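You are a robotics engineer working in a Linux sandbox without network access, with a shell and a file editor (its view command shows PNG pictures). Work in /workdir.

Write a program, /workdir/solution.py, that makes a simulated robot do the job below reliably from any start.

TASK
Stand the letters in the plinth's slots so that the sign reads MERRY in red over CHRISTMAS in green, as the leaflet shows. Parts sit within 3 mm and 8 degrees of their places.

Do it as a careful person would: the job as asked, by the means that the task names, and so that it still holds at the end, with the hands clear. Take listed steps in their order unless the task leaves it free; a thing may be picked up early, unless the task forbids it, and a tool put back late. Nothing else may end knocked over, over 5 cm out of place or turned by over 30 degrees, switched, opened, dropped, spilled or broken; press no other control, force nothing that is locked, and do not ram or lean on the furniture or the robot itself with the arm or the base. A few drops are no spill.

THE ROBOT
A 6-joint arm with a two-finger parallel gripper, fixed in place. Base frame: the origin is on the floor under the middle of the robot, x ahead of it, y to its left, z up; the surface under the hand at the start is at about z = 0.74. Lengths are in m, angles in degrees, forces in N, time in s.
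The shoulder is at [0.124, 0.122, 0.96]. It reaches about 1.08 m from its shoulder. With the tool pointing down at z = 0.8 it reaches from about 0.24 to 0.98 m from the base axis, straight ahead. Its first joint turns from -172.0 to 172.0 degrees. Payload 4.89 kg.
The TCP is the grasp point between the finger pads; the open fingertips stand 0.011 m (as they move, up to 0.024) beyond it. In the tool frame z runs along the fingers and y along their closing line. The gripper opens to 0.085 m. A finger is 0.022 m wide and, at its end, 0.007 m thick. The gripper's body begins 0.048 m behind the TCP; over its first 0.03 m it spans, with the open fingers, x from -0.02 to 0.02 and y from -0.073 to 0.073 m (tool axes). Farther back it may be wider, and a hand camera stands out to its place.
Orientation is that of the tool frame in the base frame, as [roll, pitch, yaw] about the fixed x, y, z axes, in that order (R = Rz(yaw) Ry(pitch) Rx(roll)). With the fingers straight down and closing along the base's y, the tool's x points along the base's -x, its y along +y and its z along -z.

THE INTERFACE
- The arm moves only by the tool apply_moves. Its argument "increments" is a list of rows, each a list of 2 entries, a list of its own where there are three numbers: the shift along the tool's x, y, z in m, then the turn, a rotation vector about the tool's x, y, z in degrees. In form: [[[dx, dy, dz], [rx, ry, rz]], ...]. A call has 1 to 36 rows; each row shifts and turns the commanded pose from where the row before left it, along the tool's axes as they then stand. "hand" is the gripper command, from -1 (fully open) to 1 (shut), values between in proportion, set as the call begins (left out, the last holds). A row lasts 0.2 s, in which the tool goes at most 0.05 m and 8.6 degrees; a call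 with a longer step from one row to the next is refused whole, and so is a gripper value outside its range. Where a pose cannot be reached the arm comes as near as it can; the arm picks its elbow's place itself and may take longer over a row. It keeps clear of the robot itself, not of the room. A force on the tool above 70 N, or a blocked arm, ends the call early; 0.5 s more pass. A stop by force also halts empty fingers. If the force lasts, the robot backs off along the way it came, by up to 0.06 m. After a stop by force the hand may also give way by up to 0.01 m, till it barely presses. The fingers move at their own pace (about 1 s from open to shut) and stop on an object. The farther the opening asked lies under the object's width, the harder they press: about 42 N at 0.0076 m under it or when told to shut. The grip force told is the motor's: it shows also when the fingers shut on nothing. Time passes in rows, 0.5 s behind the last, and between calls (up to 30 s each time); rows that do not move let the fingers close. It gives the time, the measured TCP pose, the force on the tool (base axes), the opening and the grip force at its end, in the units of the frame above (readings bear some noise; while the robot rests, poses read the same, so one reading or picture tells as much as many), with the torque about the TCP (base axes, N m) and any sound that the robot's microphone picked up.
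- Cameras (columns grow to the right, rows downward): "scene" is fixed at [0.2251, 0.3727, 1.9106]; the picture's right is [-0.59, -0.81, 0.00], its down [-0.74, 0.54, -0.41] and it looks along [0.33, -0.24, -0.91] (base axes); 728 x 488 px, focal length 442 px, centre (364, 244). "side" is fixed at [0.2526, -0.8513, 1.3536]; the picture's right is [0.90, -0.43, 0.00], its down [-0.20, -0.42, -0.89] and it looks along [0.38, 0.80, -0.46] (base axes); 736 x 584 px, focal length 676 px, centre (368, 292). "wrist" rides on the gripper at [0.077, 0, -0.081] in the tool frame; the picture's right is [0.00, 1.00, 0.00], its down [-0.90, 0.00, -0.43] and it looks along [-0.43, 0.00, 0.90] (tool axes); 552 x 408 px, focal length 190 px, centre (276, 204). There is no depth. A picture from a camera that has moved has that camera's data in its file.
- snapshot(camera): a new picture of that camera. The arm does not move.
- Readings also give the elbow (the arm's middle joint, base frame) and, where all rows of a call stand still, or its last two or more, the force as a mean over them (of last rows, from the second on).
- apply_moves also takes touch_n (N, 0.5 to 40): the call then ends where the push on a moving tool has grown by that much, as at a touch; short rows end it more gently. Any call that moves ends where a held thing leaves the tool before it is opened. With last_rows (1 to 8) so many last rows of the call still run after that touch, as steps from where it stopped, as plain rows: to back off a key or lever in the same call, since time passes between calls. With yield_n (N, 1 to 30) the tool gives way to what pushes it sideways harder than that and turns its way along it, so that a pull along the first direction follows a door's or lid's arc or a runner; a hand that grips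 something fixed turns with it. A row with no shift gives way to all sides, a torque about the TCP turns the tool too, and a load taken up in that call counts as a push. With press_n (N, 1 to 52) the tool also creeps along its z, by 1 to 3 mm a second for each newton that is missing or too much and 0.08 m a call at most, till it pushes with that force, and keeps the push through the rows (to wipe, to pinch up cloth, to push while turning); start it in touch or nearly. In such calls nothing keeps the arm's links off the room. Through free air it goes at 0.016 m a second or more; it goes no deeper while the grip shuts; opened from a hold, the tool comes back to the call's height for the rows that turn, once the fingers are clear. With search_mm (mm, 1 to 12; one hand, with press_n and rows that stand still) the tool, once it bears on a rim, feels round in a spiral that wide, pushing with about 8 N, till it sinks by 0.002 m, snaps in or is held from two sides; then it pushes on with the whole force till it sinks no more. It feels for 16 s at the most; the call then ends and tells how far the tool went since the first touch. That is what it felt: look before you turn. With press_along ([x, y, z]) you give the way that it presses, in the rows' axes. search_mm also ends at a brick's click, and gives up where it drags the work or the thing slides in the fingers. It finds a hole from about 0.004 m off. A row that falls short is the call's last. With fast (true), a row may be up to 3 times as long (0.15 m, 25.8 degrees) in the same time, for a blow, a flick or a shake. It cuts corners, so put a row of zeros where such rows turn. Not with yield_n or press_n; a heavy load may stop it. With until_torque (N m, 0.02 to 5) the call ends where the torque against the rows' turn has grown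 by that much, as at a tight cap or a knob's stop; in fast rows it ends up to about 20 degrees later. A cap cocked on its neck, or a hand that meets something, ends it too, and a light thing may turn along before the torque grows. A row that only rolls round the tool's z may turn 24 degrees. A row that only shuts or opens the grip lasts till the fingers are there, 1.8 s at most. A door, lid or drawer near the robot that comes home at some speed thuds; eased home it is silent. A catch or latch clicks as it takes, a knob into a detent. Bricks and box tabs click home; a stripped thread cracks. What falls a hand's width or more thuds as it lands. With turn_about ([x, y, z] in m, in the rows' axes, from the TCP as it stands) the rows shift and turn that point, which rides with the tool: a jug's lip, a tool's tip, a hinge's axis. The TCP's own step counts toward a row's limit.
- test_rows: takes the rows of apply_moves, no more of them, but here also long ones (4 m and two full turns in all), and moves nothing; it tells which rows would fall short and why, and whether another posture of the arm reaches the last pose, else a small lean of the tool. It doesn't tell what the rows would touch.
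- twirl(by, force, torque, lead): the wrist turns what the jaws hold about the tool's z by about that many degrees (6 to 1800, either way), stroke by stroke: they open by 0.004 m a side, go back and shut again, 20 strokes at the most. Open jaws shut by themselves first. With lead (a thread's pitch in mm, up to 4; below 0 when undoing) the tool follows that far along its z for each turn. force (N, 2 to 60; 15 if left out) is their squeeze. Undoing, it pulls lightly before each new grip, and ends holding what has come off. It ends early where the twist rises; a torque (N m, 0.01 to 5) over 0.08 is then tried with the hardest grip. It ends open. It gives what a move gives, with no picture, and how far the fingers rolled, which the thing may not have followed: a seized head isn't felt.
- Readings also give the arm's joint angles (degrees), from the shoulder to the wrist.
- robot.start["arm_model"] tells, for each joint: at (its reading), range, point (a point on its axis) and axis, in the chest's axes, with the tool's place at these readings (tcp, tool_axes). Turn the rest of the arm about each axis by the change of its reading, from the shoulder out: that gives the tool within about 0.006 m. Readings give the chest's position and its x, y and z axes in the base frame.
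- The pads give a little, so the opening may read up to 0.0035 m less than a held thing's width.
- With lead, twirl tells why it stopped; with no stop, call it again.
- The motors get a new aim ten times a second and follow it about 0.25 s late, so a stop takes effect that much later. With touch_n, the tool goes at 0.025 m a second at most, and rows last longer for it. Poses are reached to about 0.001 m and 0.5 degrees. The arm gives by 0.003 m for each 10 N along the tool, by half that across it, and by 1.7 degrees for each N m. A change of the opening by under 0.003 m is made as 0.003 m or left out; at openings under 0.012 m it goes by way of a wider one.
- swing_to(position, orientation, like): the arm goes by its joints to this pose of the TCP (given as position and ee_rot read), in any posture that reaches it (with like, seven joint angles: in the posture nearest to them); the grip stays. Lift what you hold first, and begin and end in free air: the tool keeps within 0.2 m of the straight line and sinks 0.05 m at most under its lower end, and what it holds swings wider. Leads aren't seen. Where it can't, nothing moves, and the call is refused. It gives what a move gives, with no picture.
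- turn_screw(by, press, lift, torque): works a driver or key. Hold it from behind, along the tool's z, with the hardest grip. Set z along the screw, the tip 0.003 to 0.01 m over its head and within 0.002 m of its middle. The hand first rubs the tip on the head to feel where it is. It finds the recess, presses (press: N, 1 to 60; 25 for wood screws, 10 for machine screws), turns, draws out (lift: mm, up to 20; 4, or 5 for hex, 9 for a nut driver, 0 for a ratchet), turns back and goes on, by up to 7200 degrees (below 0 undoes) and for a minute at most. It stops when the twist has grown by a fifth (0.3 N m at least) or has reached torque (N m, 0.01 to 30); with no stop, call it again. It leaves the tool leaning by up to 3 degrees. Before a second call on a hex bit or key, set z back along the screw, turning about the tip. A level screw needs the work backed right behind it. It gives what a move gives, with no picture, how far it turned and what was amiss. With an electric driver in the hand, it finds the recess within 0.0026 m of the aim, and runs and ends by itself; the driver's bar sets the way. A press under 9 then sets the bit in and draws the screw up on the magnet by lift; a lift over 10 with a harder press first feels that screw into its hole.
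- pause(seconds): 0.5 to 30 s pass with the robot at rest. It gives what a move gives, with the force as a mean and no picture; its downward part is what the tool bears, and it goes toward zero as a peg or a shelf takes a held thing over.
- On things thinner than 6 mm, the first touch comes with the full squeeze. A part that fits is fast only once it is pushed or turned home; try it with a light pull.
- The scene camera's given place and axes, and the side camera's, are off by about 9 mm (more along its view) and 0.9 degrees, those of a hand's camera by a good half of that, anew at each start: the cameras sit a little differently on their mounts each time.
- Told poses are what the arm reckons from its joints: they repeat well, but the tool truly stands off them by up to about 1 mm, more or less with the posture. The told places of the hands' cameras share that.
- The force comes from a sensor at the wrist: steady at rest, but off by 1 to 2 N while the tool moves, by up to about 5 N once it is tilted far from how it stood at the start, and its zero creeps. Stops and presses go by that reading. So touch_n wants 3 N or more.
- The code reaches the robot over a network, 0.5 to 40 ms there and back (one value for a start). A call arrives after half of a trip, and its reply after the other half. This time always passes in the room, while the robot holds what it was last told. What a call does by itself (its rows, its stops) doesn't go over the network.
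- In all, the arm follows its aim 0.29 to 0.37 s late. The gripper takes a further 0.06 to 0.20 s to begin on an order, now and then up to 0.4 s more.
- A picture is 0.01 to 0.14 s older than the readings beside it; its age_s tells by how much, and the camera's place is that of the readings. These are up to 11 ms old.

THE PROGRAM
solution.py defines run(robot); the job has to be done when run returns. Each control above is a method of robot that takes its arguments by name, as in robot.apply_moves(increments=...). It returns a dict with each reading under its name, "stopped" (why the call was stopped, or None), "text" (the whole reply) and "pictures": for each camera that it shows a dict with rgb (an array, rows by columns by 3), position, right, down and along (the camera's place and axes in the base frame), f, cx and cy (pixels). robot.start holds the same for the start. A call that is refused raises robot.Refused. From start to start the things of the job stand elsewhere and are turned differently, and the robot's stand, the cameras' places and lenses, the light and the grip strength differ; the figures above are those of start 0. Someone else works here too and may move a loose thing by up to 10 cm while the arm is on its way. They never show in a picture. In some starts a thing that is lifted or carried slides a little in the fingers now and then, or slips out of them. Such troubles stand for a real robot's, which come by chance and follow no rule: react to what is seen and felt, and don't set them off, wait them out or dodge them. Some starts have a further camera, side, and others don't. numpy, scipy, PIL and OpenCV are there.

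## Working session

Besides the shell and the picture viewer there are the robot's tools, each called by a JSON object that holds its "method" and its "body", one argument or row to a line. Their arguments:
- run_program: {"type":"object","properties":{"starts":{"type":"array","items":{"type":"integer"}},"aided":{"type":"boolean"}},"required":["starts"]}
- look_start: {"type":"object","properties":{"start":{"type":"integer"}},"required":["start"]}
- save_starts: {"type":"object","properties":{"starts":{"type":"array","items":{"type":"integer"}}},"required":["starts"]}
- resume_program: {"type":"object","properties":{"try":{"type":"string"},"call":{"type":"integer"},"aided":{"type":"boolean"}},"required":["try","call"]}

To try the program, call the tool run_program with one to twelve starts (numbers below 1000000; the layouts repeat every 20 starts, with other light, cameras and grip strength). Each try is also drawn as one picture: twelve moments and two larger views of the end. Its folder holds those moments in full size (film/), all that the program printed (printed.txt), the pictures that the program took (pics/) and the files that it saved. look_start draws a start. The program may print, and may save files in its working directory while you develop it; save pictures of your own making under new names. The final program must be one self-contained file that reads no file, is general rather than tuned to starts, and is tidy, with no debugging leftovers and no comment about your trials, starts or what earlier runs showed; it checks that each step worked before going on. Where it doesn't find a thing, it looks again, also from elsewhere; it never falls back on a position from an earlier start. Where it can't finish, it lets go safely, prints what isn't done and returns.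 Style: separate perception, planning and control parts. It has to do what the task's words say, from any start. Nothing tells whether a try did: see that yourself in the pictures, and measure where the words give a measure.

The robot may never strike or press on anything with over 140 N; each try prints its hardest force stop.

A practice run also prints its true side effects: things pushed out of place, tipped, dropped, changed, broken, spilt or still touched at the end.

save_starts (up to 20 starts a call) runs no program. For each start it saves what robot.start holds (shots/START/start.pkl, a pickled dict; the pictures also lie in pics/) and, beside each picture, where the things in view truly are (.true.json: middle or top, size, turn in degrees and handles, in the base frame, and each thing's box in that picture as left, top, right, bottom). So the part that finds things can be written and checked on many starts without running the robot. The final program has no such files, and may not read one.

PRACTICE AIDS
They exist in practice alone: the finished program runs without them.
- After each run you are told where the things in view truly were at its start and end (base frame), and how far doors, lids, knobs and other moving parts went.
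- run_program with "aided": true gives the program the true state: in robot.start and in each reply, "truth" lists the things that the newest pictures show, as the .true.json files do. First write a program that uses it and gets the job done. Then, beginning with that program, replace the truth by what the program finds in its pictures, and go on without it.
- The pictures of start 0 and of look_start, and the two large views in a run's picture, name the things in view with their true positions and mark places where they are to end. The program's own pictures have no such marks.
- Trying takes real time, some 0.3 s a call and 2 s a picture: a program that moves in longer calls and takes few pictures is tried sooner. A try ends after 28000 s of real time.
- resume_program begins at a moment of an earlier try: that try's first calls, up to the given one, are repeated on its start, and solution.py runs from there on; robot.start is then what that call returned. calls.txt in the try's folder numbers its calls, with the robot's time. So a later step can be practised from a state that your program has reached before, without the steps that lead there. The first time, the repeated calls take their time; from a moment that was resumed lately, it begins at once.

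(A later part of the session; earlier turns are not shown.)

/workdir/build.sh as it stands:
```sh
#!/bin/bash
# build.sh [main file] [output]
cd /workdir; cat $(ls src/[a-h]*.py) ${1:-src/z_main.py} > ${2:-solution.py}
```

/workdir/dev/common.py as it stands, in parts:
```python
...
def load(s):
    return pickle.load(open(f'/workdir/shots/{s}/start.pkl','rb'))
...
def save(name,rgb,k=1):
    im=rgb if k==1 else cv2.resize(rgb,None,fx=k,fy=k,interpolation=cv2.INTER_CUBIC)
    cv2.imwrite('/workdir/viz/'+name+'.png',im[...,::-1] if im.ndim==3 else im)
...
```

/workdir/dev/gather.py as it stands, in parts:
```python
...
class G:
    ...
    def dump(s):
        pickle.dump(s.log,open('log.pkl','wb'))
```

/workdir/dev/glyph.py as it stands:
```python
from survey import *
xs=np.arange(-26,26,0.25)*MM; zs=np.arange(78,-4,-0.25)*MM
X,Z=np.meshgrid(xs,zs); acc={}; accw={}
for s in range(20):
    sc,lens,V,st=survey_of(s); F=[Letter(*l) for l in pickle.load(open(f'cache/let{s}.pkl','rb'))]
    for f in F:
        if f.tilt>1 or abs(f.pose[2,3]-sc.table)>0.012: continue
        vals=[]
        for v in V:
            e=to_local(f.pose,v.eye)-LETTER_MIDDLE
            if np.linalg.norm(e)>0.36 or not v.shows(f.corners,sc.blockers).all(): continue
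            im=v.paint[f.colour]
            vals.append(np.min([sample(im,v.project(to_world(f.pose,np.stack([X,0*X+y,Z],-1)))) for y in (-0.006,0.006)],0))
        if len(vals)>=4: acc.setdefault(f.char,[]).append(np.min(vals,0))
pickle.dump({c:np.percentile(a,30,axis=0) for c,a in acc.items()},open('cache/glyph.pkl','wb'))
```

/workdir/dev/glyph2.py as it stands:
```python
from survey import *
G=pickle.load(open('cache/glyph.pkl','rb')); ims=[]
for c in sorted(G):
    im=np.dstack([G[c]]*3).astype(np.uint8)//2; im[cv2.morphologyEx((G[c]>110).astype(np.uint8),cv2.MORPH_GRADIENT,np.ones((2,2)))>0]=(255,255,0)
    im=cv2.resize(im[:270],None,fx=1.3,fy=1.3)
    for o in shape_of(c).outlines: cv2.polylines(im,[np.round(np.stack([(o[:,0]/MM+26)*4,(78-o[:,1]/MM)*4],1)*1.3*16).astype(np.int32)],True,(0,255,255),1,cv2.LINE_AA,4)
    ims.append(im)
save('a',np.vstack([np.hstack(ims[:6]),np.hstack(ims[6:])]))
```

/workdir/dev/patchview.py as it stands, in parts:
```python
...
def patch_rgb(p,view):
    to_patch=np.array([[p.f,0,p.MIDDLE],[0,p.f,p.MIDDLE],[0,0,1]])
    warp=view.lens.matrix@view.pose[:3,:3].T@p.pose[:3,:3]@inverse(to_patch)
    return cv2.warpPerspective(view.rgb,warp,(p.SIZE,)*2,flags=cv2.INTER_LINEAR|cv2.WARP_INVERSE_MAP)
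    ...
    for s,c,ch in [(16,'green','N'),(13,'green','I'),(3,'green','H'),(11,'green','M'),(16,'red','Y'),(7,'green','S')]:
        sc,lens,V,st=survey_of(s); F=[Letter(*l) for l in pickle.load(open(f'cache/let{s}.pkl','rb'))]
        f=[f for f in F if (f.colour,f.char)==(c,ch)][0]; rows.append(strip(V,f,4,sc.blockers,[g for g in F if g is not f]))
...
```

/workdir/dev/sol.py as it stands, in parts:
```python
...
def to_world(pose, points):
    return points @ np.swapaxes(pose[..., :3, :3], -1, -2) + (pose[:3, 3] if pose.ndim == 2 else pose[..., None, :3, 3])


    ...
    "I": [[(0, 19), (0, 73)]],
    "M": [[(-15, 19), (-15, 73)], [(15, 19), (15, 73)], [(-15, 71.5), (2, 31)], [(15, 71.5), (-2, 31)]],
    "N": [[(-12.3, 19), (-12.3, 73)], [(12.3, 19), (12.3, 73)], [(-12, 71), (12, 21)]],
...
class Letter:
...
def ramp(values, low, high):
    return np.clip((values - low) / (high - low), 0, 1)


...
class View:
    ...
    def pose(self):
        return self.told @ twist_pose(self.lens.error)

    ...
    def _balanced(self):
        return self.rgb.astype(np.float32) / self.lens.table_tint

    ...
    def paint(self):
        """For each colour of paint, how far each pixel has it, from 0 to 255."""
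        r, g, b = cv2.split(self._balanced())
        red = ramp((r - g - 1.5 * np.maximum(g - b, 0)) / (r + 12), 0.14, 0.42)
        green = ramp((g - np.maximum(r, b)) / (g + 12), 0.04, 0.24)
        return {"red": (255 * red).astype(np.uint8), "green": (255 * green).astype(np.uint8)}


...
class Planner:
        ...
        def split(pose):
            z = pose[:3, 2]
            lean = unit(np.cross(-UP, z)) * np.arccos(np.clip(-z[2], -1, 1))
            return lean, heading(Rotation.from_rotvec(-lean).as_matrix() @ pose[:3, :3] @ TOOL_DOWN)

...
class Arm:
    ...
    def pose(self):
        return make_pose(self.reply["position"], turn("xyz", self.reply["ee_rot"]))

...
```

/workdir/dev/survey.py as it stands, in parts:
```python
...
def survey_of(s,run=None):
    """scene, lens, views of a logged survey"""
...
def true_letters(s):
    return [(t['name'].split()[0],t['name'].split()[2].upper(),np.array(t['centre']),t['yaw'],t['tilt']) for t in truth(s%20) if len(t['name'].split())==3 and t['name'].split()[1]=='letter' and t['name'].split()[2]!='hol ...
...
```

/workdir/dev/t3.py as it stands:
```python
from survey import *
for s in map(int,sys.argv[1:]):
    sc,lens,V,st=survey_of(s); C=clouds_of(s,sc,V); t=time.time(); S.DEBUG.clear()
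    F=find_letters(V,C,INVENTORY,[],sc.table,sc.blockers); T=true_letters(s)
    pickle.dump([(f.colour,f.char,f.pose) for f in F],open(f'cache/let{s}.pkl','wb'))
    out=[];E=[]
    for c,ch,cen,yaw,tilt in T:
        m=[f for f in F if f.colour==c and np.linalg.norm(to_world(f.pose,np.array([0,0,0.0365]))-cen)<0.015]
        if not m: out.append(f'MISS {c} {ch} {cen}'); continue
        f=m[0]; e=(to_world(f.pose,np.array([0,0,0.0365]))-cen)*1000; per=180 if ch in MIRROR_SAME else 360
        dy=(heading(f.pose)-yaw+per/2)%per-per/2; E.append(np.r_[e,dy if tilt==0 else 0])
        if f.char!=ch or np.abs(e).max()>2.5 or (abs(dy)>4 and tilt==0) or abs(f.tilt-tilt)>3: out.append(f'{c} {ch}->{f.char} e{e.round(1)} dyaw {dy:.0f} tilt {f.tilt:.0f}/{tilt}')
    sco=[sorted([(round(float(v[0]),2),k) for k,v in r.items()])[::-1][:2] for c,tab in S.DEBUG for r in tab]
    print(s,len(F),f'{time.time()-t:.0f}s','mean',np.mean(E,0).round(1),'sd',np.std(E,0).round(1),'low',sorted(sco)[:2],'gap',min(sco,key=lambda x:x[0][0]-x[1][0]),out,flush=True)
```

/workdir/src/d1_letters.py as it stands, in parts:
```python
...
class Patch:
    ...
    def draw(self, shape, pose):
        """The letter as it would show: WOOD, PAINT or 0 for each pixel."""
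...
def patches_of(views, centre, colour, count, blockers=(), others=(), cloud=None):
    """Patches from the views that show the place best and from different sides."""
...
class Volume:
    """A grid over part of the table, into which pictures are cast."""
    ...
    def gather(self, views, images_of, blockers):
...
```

View /workdir/viz/a.png

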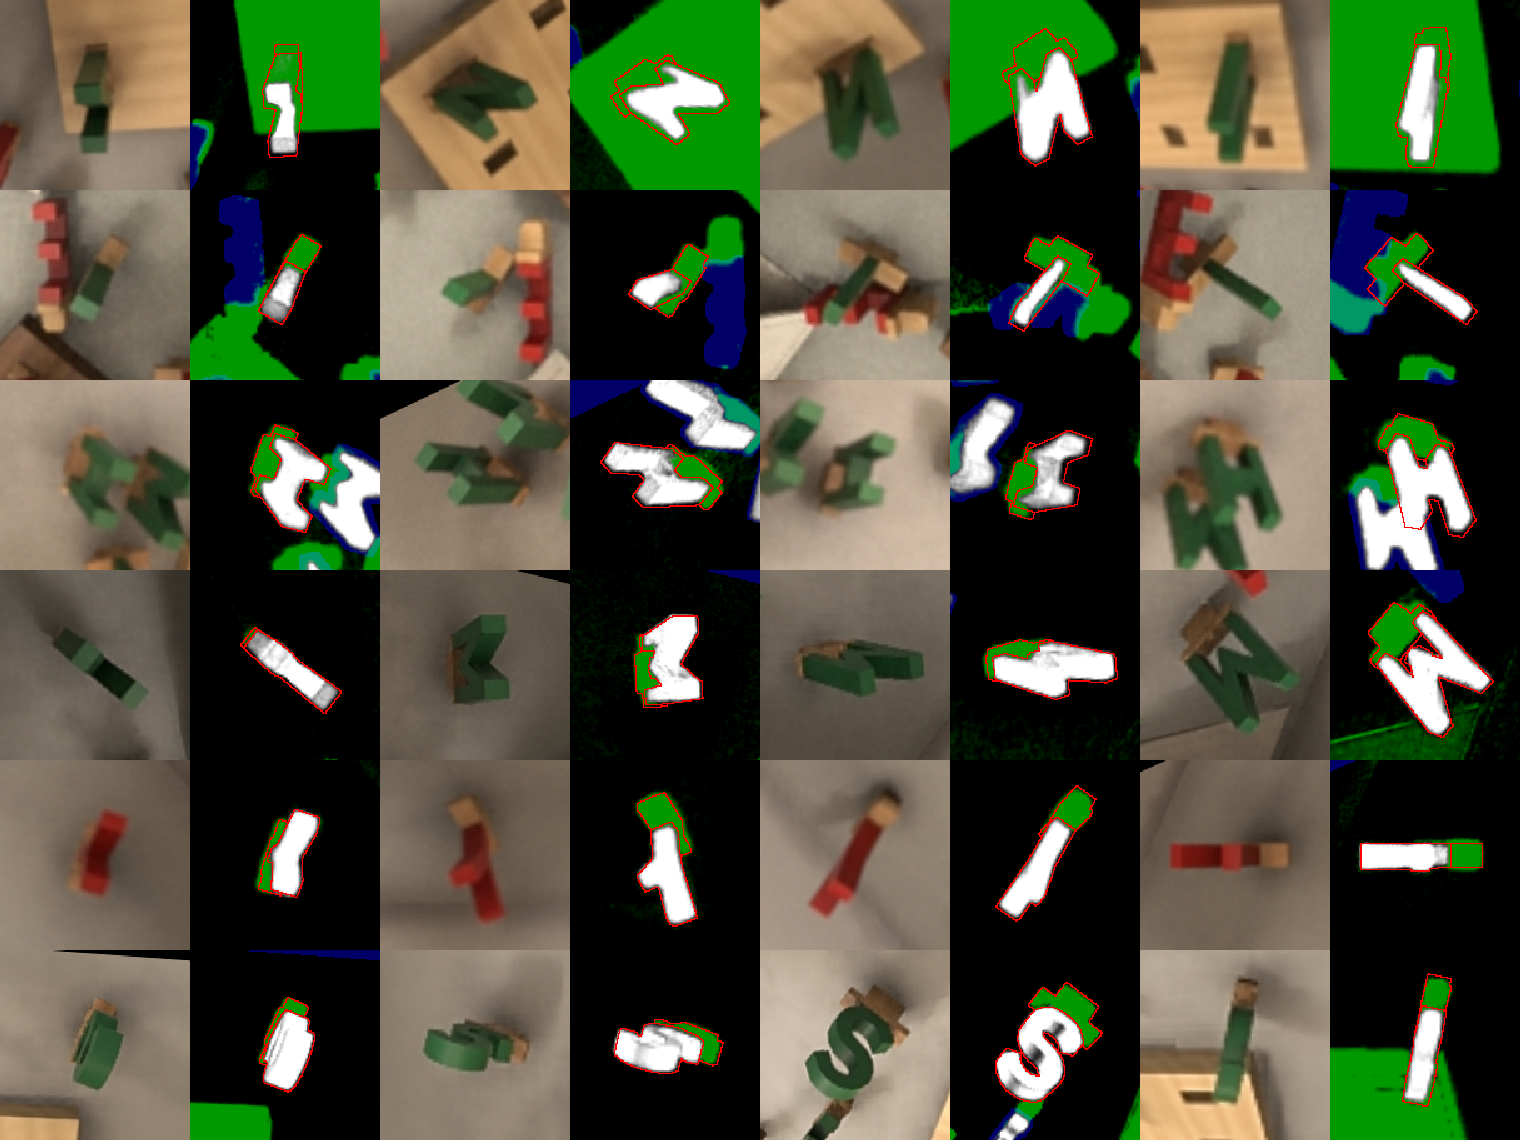

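```bash
cd /workdir/dev; cat > colstat.py <<'EOF'
from patchview import *
D={k:[] for k in ('green','red','base','bg')}
for s in range(20):
    sc,lens,V,st=survey_of(s); F=[Letter(*l) for l in pickle.load(open(f'cache/let{s}.pkl','rb'))]
    for f in F:
        for p in patches_of(V,f.middle,f.colour,3,sc.blockers,[g for g in F if g is not f]):
            v=min(V,key=lambda v:np.linalg.norm(v.eye-p.pose[:3,3])); a=patch_rgb(p,v)/lens.table_tint; L=p.draw(f.shape,f.pose)
            er=lambda m,k=7:(cv2.erode(m.astype(np.uint8),np.ones((k,k)))>0)&(p.valid>0)
            D[f.colour].append(a[er(L==2)][::5]); D['bg'].append(a[er(L==0,11)][::150])
            if abs(f.pose[2,3]-sc.table)<0.004: D['base'].append(a[er(L==1,5)][::2])
pickle.dump({k:np.vstack(v) for k,v in D.items()},open('cache/col.pkl','wb'))
EOF
python colstat.py; cat > colstat2.py <<'EOF'
from common import *
D=pickle.load(open('cache/col.pkl','rb')); ims=[]
for k,a in D.items():
    r,g,b=a.T; s=a.mean(1)+12; u=(r-b)/s; w=(g-(r+b)/2)/s
    H,_,_=np.histogram2d(-w,u,bins=(200,200),range=[(-1,1),(-0.4,1.6)]); im=(np.log1p(H)/np.log1p(H.max())*255).astype(np.uint8); im=np.dstack([im]*3)
    im[::20,:,2]=150; im[:,::20,2]=150; im[100,:,0]=200; im[:,40,0]=200
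    ims.append(cv2.resize(im,None,fx=2,fy=2,interpolation=cv2.INTER_NEAREST)); print(k,len(a),np.percentile(a.mean(1),[1,10,50,90,99]))
save('a',np.hstack(ims))
EOF
python colstat2.py
```

```text
green 166115 [ 16.6641  33.4061  53.9583  87.8909 112.8973]
red 112092 [ 21.6598  38.1978  62.9386 107.2726 134.299 ]
base 104352 [ 33.645   51.5867  79.3161 127.1575 170.7357]
bg 155216 [ 47.9863  90.2728 130.4844 170.6267 207.0741]
```

View /workdir/viz/a.png

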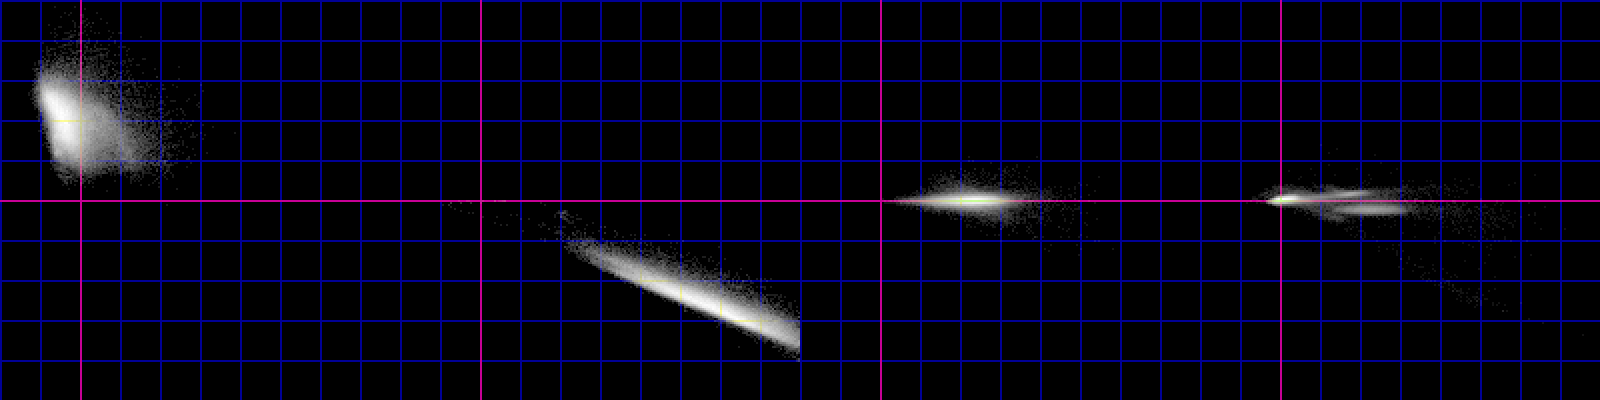

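```bash
cd /workdir && python - <<'EOF'
p='src/c_view.py'; s=open(p).read()
old=s[s.index("        red = ramp((r - g - 1.5"):s.index('        return {"red": (255')]
new='''        greenness = (g - (r + b) / 2) / ((r + g + b) / 3 + 12)
        red = ramp(-greenness, 0.06, 0.28)
        green = ramp(greenness - 0.08 * np.maximum(r - b, 0) / (r + 12), 0.04, 0.22) * ramp(g, 200, 160)
'''
s=s.replace(old,new); open(p,'w').write(s)
EOF
./build.sh /dev/null dev/sol.py; cd dev; rm cache/cloud*; export OMP_NUM_THREADS=1 OPENBLAS_NUM_THREADS=1; (python t3.py 0 1 2 3 4 5 6 7 8 9 > o1.txt 2>&1 &  python t3.py 10 11 12 13 14 15 16 17 18 19 > o2.txt 2>&1; wait); cat o1.txt o2.txt | cut -c1-260 | sed 's/gap.*\] \[/[/'
sed -i 's/np.min(vals,0))$/np.sort(vals,0)[0])/; s/for y in (-0.006,0.006)/for y in (-0.005,0.005)/; s/np.percentile(a,30,axis=0)/np.percentile(a,45,axis=0)/' glyph.py; python glyph.py; python glyph2.py
```

```text
0 16 12s mean [-0.6 -0.   0.1 -0.3] sd [0.5 0.5 0.4 0.4] low [[(0.94, 'A'), (0.71, 'R')], [(0.94, 'H'), (0.91, 'N')]] []
1 16 13s mean [ 1.  -0.8  1.2 -0.1] sd [0.4 0.3 0.4 0.5] low [[(0.94, 'I'), (0.58, 'T')], [(0.95, 'Y'), (0.68, 'E')]] []
2 16 14s mean [0.6 1.1 1.1 0.2] sd [0.3 0.4 0.3 0.8] low [[(0.91, 'I'), (0.63, 'T')], [(0.94, 'A'), (0.74, 'R')]] []
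3 16 11s mean [ 0.2  0.2  0.8 -0. ] sd [0.3 0.3 0.6 0.5] low [[(0.87, 'I'), (0.46, 'T')], [(0.89, 'H'), (0.86, 'N')]] []
4 16 12s mean [ 1.2 -0.6  0.5  0.1] sd [0.4 0.4 0.5 0.6] low [[(0.85, 'R'), (0.77, 'O')], [(0.92, 'I'), (0.63, 'T')]] []
5 16 12s mean [ 0.7 -1.   0.7  0.2] sd [0.4 0.5 0.2 0.5] low [[(0.9, 'I'), (0.54, 'T')], [(0.95, 'A'), (0.72, 'R')]] []
6 16 11s mean [-0.3  0.9  0.8 -0. ] sd [0.4 0.4 0.3 0.4] low [[(0.92, 'I'), (0.57, 'T')], [(0.95, 'N'), (0.92, 'H')]] []
7 16 13s mean [0.2 0.2 0.6 0.1] sd [0.3 0.3 0.5 0.6] low [[(0.94, 'I'), (0.61, 'T')], [(0.94, 'M'), (0.87, 'H')]] []
8 16 12s mean [-0.7 -0.4  0.4 -0.2] sd [0.2 0.3 0.3 0.4] low [[(0.95, 'I'), (0.61, 'T')], [(0.96, 'A'), (0.77, 'R')]] []
9 16 10s mean [-0.5  0.7  0.5  0.1] sd [0.4 0.4 0.4 0.6] low [[(0.9, 'I'), (0.52, 'T')], [(0.95, 'A'), (0.74, 'R')]] []
10 16 12s mean [ 0.5  1.   0.5 -0.1] sd [0.4 0.4 0.3 0.5] low [[(0.91, 'I'), (0.54, 'T')], [(0.94, 'S'), (0.84, 'C')]] []
11 16 14s mean [-1.1  0.1  1.5 -0.3] sd [0.4 0.7 0.4 0.9] low [[(0.92, 'I'), (0.57, 'T')], [(0.94, 'N'), (0.9, 'H')]] []
12 16 11s mean [0.6 0.  0.9 0.1] sd [0.4 0.4 0.7 0.7] low [[(0.88, 'I'), (0.63, 'T')], [(0.88, 'N'), (0.87, 'H')]] []
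13 16 12s mean [ 0.8 -0.1  1.7  0.2] sd [0.4 0.4 0.4 0.7] low [[(0.91, 'I'), (0.6, 'T')], [(0.94, 'A'), (0.72, 'R')]] ['green I->I e[0.7 0.3 2.6] dyaw 0 tilt 0/0']
14 16 11s mean [ 1.  -0.2  0.7  0.1] sd [0.2 0.4 0.3 0.5] low [[(0.92, 'I'), (0.62, 'T')], [(0.94, 'C'), (0.78, 'S')]] []
15 16 12s mean [0.5 0.6 0.6 0.1] sd [0.4 0.3 0.3 0.4] low [[(0.96, 'A'), (0.78, 'R')], [(0.96, 'C'), (0.81, 'S')]] []
16 16 11s mean [ 0.   0.6  1.5 -0.2] sd [0.4 0.4 0.3 0.6] low [[(0.88, 'A'), (0.7, 'R')], [(0.88, 'I'), (0.54, 'T')]] []
17 16 14s mean [ 0.6 -0.4 -0.4 -0.1] sd [0.2 0.4 0.4 0.5] low [[(0.94, 'A'), (0.78, 'R')], [(0.95, 'I'), (0.62, 'T')]] []
18 16 15s mean [ 0.8 -0.6  0.9 -0.3] sd [0.3 0.3 0.4 0.4] low [[(0.9, 'I'), (0.55, 'T')], [(0.93, 'A'), (0.67, 'N')]] []
19 16 11s mean [-0.2 -0.8  0.5  0. ] sd [0.2 0.4 0.5 0.5] low [[(0.88, 'I'), (0.58, 'T')], [(0.92, 'E'), (0.8, 'R')]] []
```

View /workdir/viz/a.png

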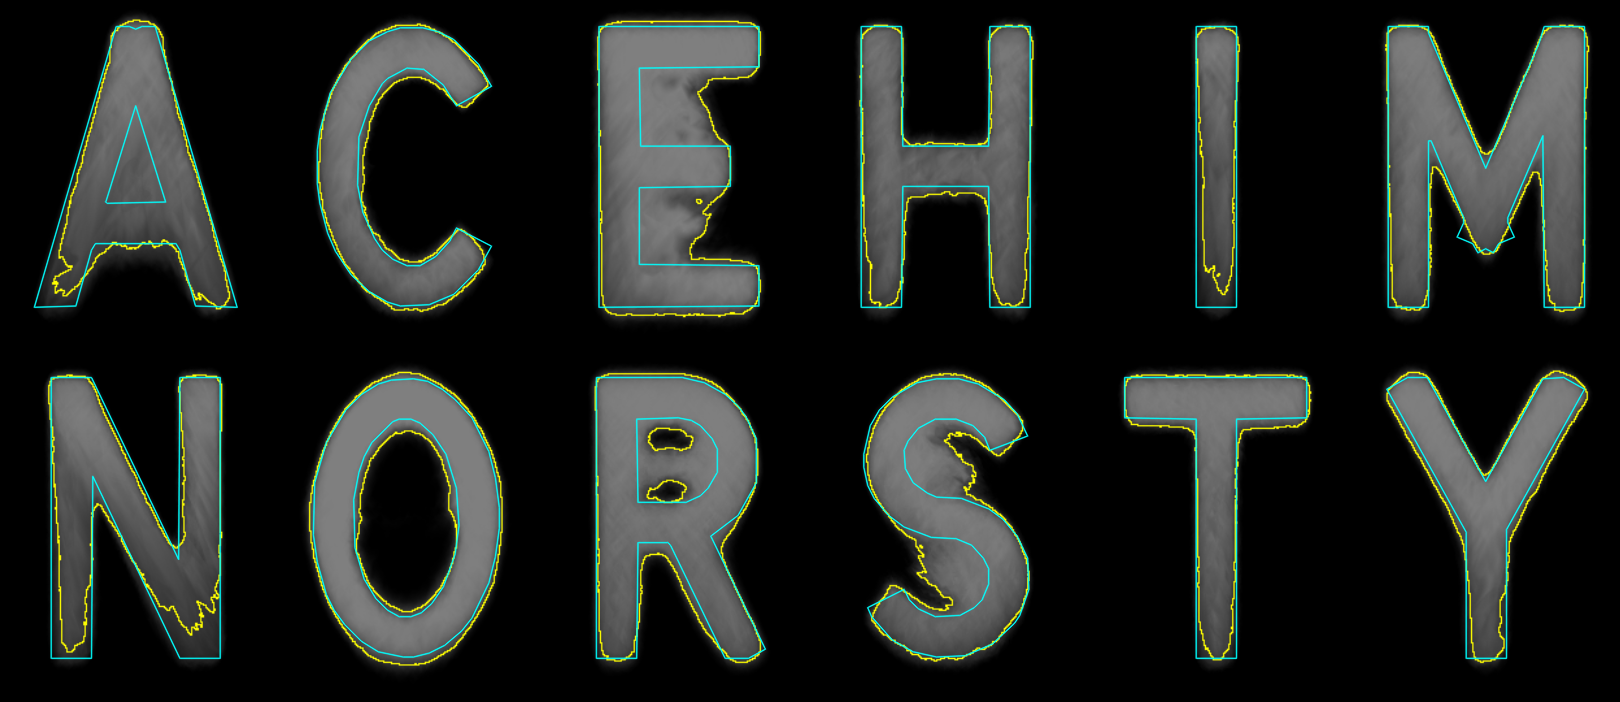

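```bash
cd /workdir && sed -i 's/\[(-15, 71.5), (2, 31)\], \[(15, 71.5), (-2, 31)\]/[(-15, 71.5), (0.9, 33.2)], [(15, 71.5), (-0.9, 33.2)]/' src/b_parts.py && ./build.sh /dev/null dev/sol.py && cd dev && cat > bias.py <<'EOF'
from survey import *
B={}
for s in range(20):
    F=[Letter(*l) for l in pickle.load(open(f'cache/let{s}.pkl','rb'))]; E=[]
    for c,ch,cen,yaw,tilt in true_letters(s):
        f=[f for f in F if f.colour==c and np.linalg.norm(to_world(f.pose,np.array([0,0,0.0365]))-cen)<0.015][0]
        if tilt==0: E.append((f,(to_world(f.pose,np.array([0,0,0.0365]))-cen)*1000))
    m=np.mean([e for f,e in E],0)
    for f,e in E: B.setdefault(str(f),[]).append((e-m)@f.pose[:3,:3])
for k,v in sorted(B.items()): print(k,len(v),np.mean(v,0).round(2),np.std(v,0).round(2))
EOF
python bias.py
```

```text
green A 18 [-0.06  0.08 -0.29] [0.32 0.46 0.41]
green C 20 [-0.12  0.12 -0.27] [0.31 0.35 0.26]
green H 19 [-0.13  0.03  0.4 ] [0.36 0.39 0.33]
green I 18 [-0.19 -0.03  0.64] [0.41 0.28 0.32]
green M 19 [-0.2  -0.04  0.31] [0.33 0.35 0.3 ]
green N 7 [ 0.   -0.25 -0.14] [0.24 0.17 0.18]
green R 18 [-0.28 -0.04  0.04] [0.32 0.43 0.26]
green S 40 [ 0.02 -0.06 -0.27] [0.32 0.41 0.32]
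green T 20 [-0.17  0.01  0.07] [0.35 0.37 0.29]
red E 18 [-0.21  0.03 -0.05] [0.26 0.36 0.41]
red M 20 [-0.08  0.04  0.14] [0.39 0.32 0.23]
red O 8 [0.07 0.25 0.02] [0.3  0.38 0.13]
red R 38 [-0.22 -0.04 -0.11] [0.34 0.34 0.24]
red Y 20 [-0.12 -0.03 -0.12] [0.38 0.37 0.17]
```

```bash
cd /workdir/dev; cat > clut.py <<'EOF'
from survey import *
def tablemap(view):
    r,g,b=cv2.split(cv2.GaussianBlur(view._balanced(),(0,0),0.6)); s=(r+g+b)/3+12
    grey=ramp(np.abs(r-b)/s,0.17,0.11)*ramp(np.abs(g-(r+b)/2)/s,0.08,0.05)
    br=view.brightness; ridge=br/cv2.morphologyEx(br,cv2.MORPH_OPEN,np.ones((9,9))).clip(0.05)
    return grey,br,ridge
ims=[]
for s in (0,4,12,19):
    sc,lens,V,st=survey_of(s); x,y,z=sc.plinth[:3,3]; t=time.time()
    vol=Volume((x-0.38,y-0.65),(x+0.33,y+0.75),[z+0.019],0.0025)
    def images(v):
        grey,br,ridge=tablemap(v); vote=1-np.maximum(*v.paint.values())/np.float32(255)
        return [grey*vote,vote,np.minimum(br,2)*vote,ramp(ridge,1.06,1.2)*vote]
    T=vol.gather(V,images,sc.blockers)[0][::-1,::-1]; print(time.time()-t)
    n=T[...,1]+1e-3
    ims.append(np.hstack([T[...,0]/n*255,T[...,2]/n*150,T[...,3]/n*255]).clip(0,255).astype(np.uint8))
save('a',np.vstack(ims))
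EOF
python clut.py
```

```text
1.207000732421875
1.0737864971160889
0.9141542911529541
0.8966255187988281
```

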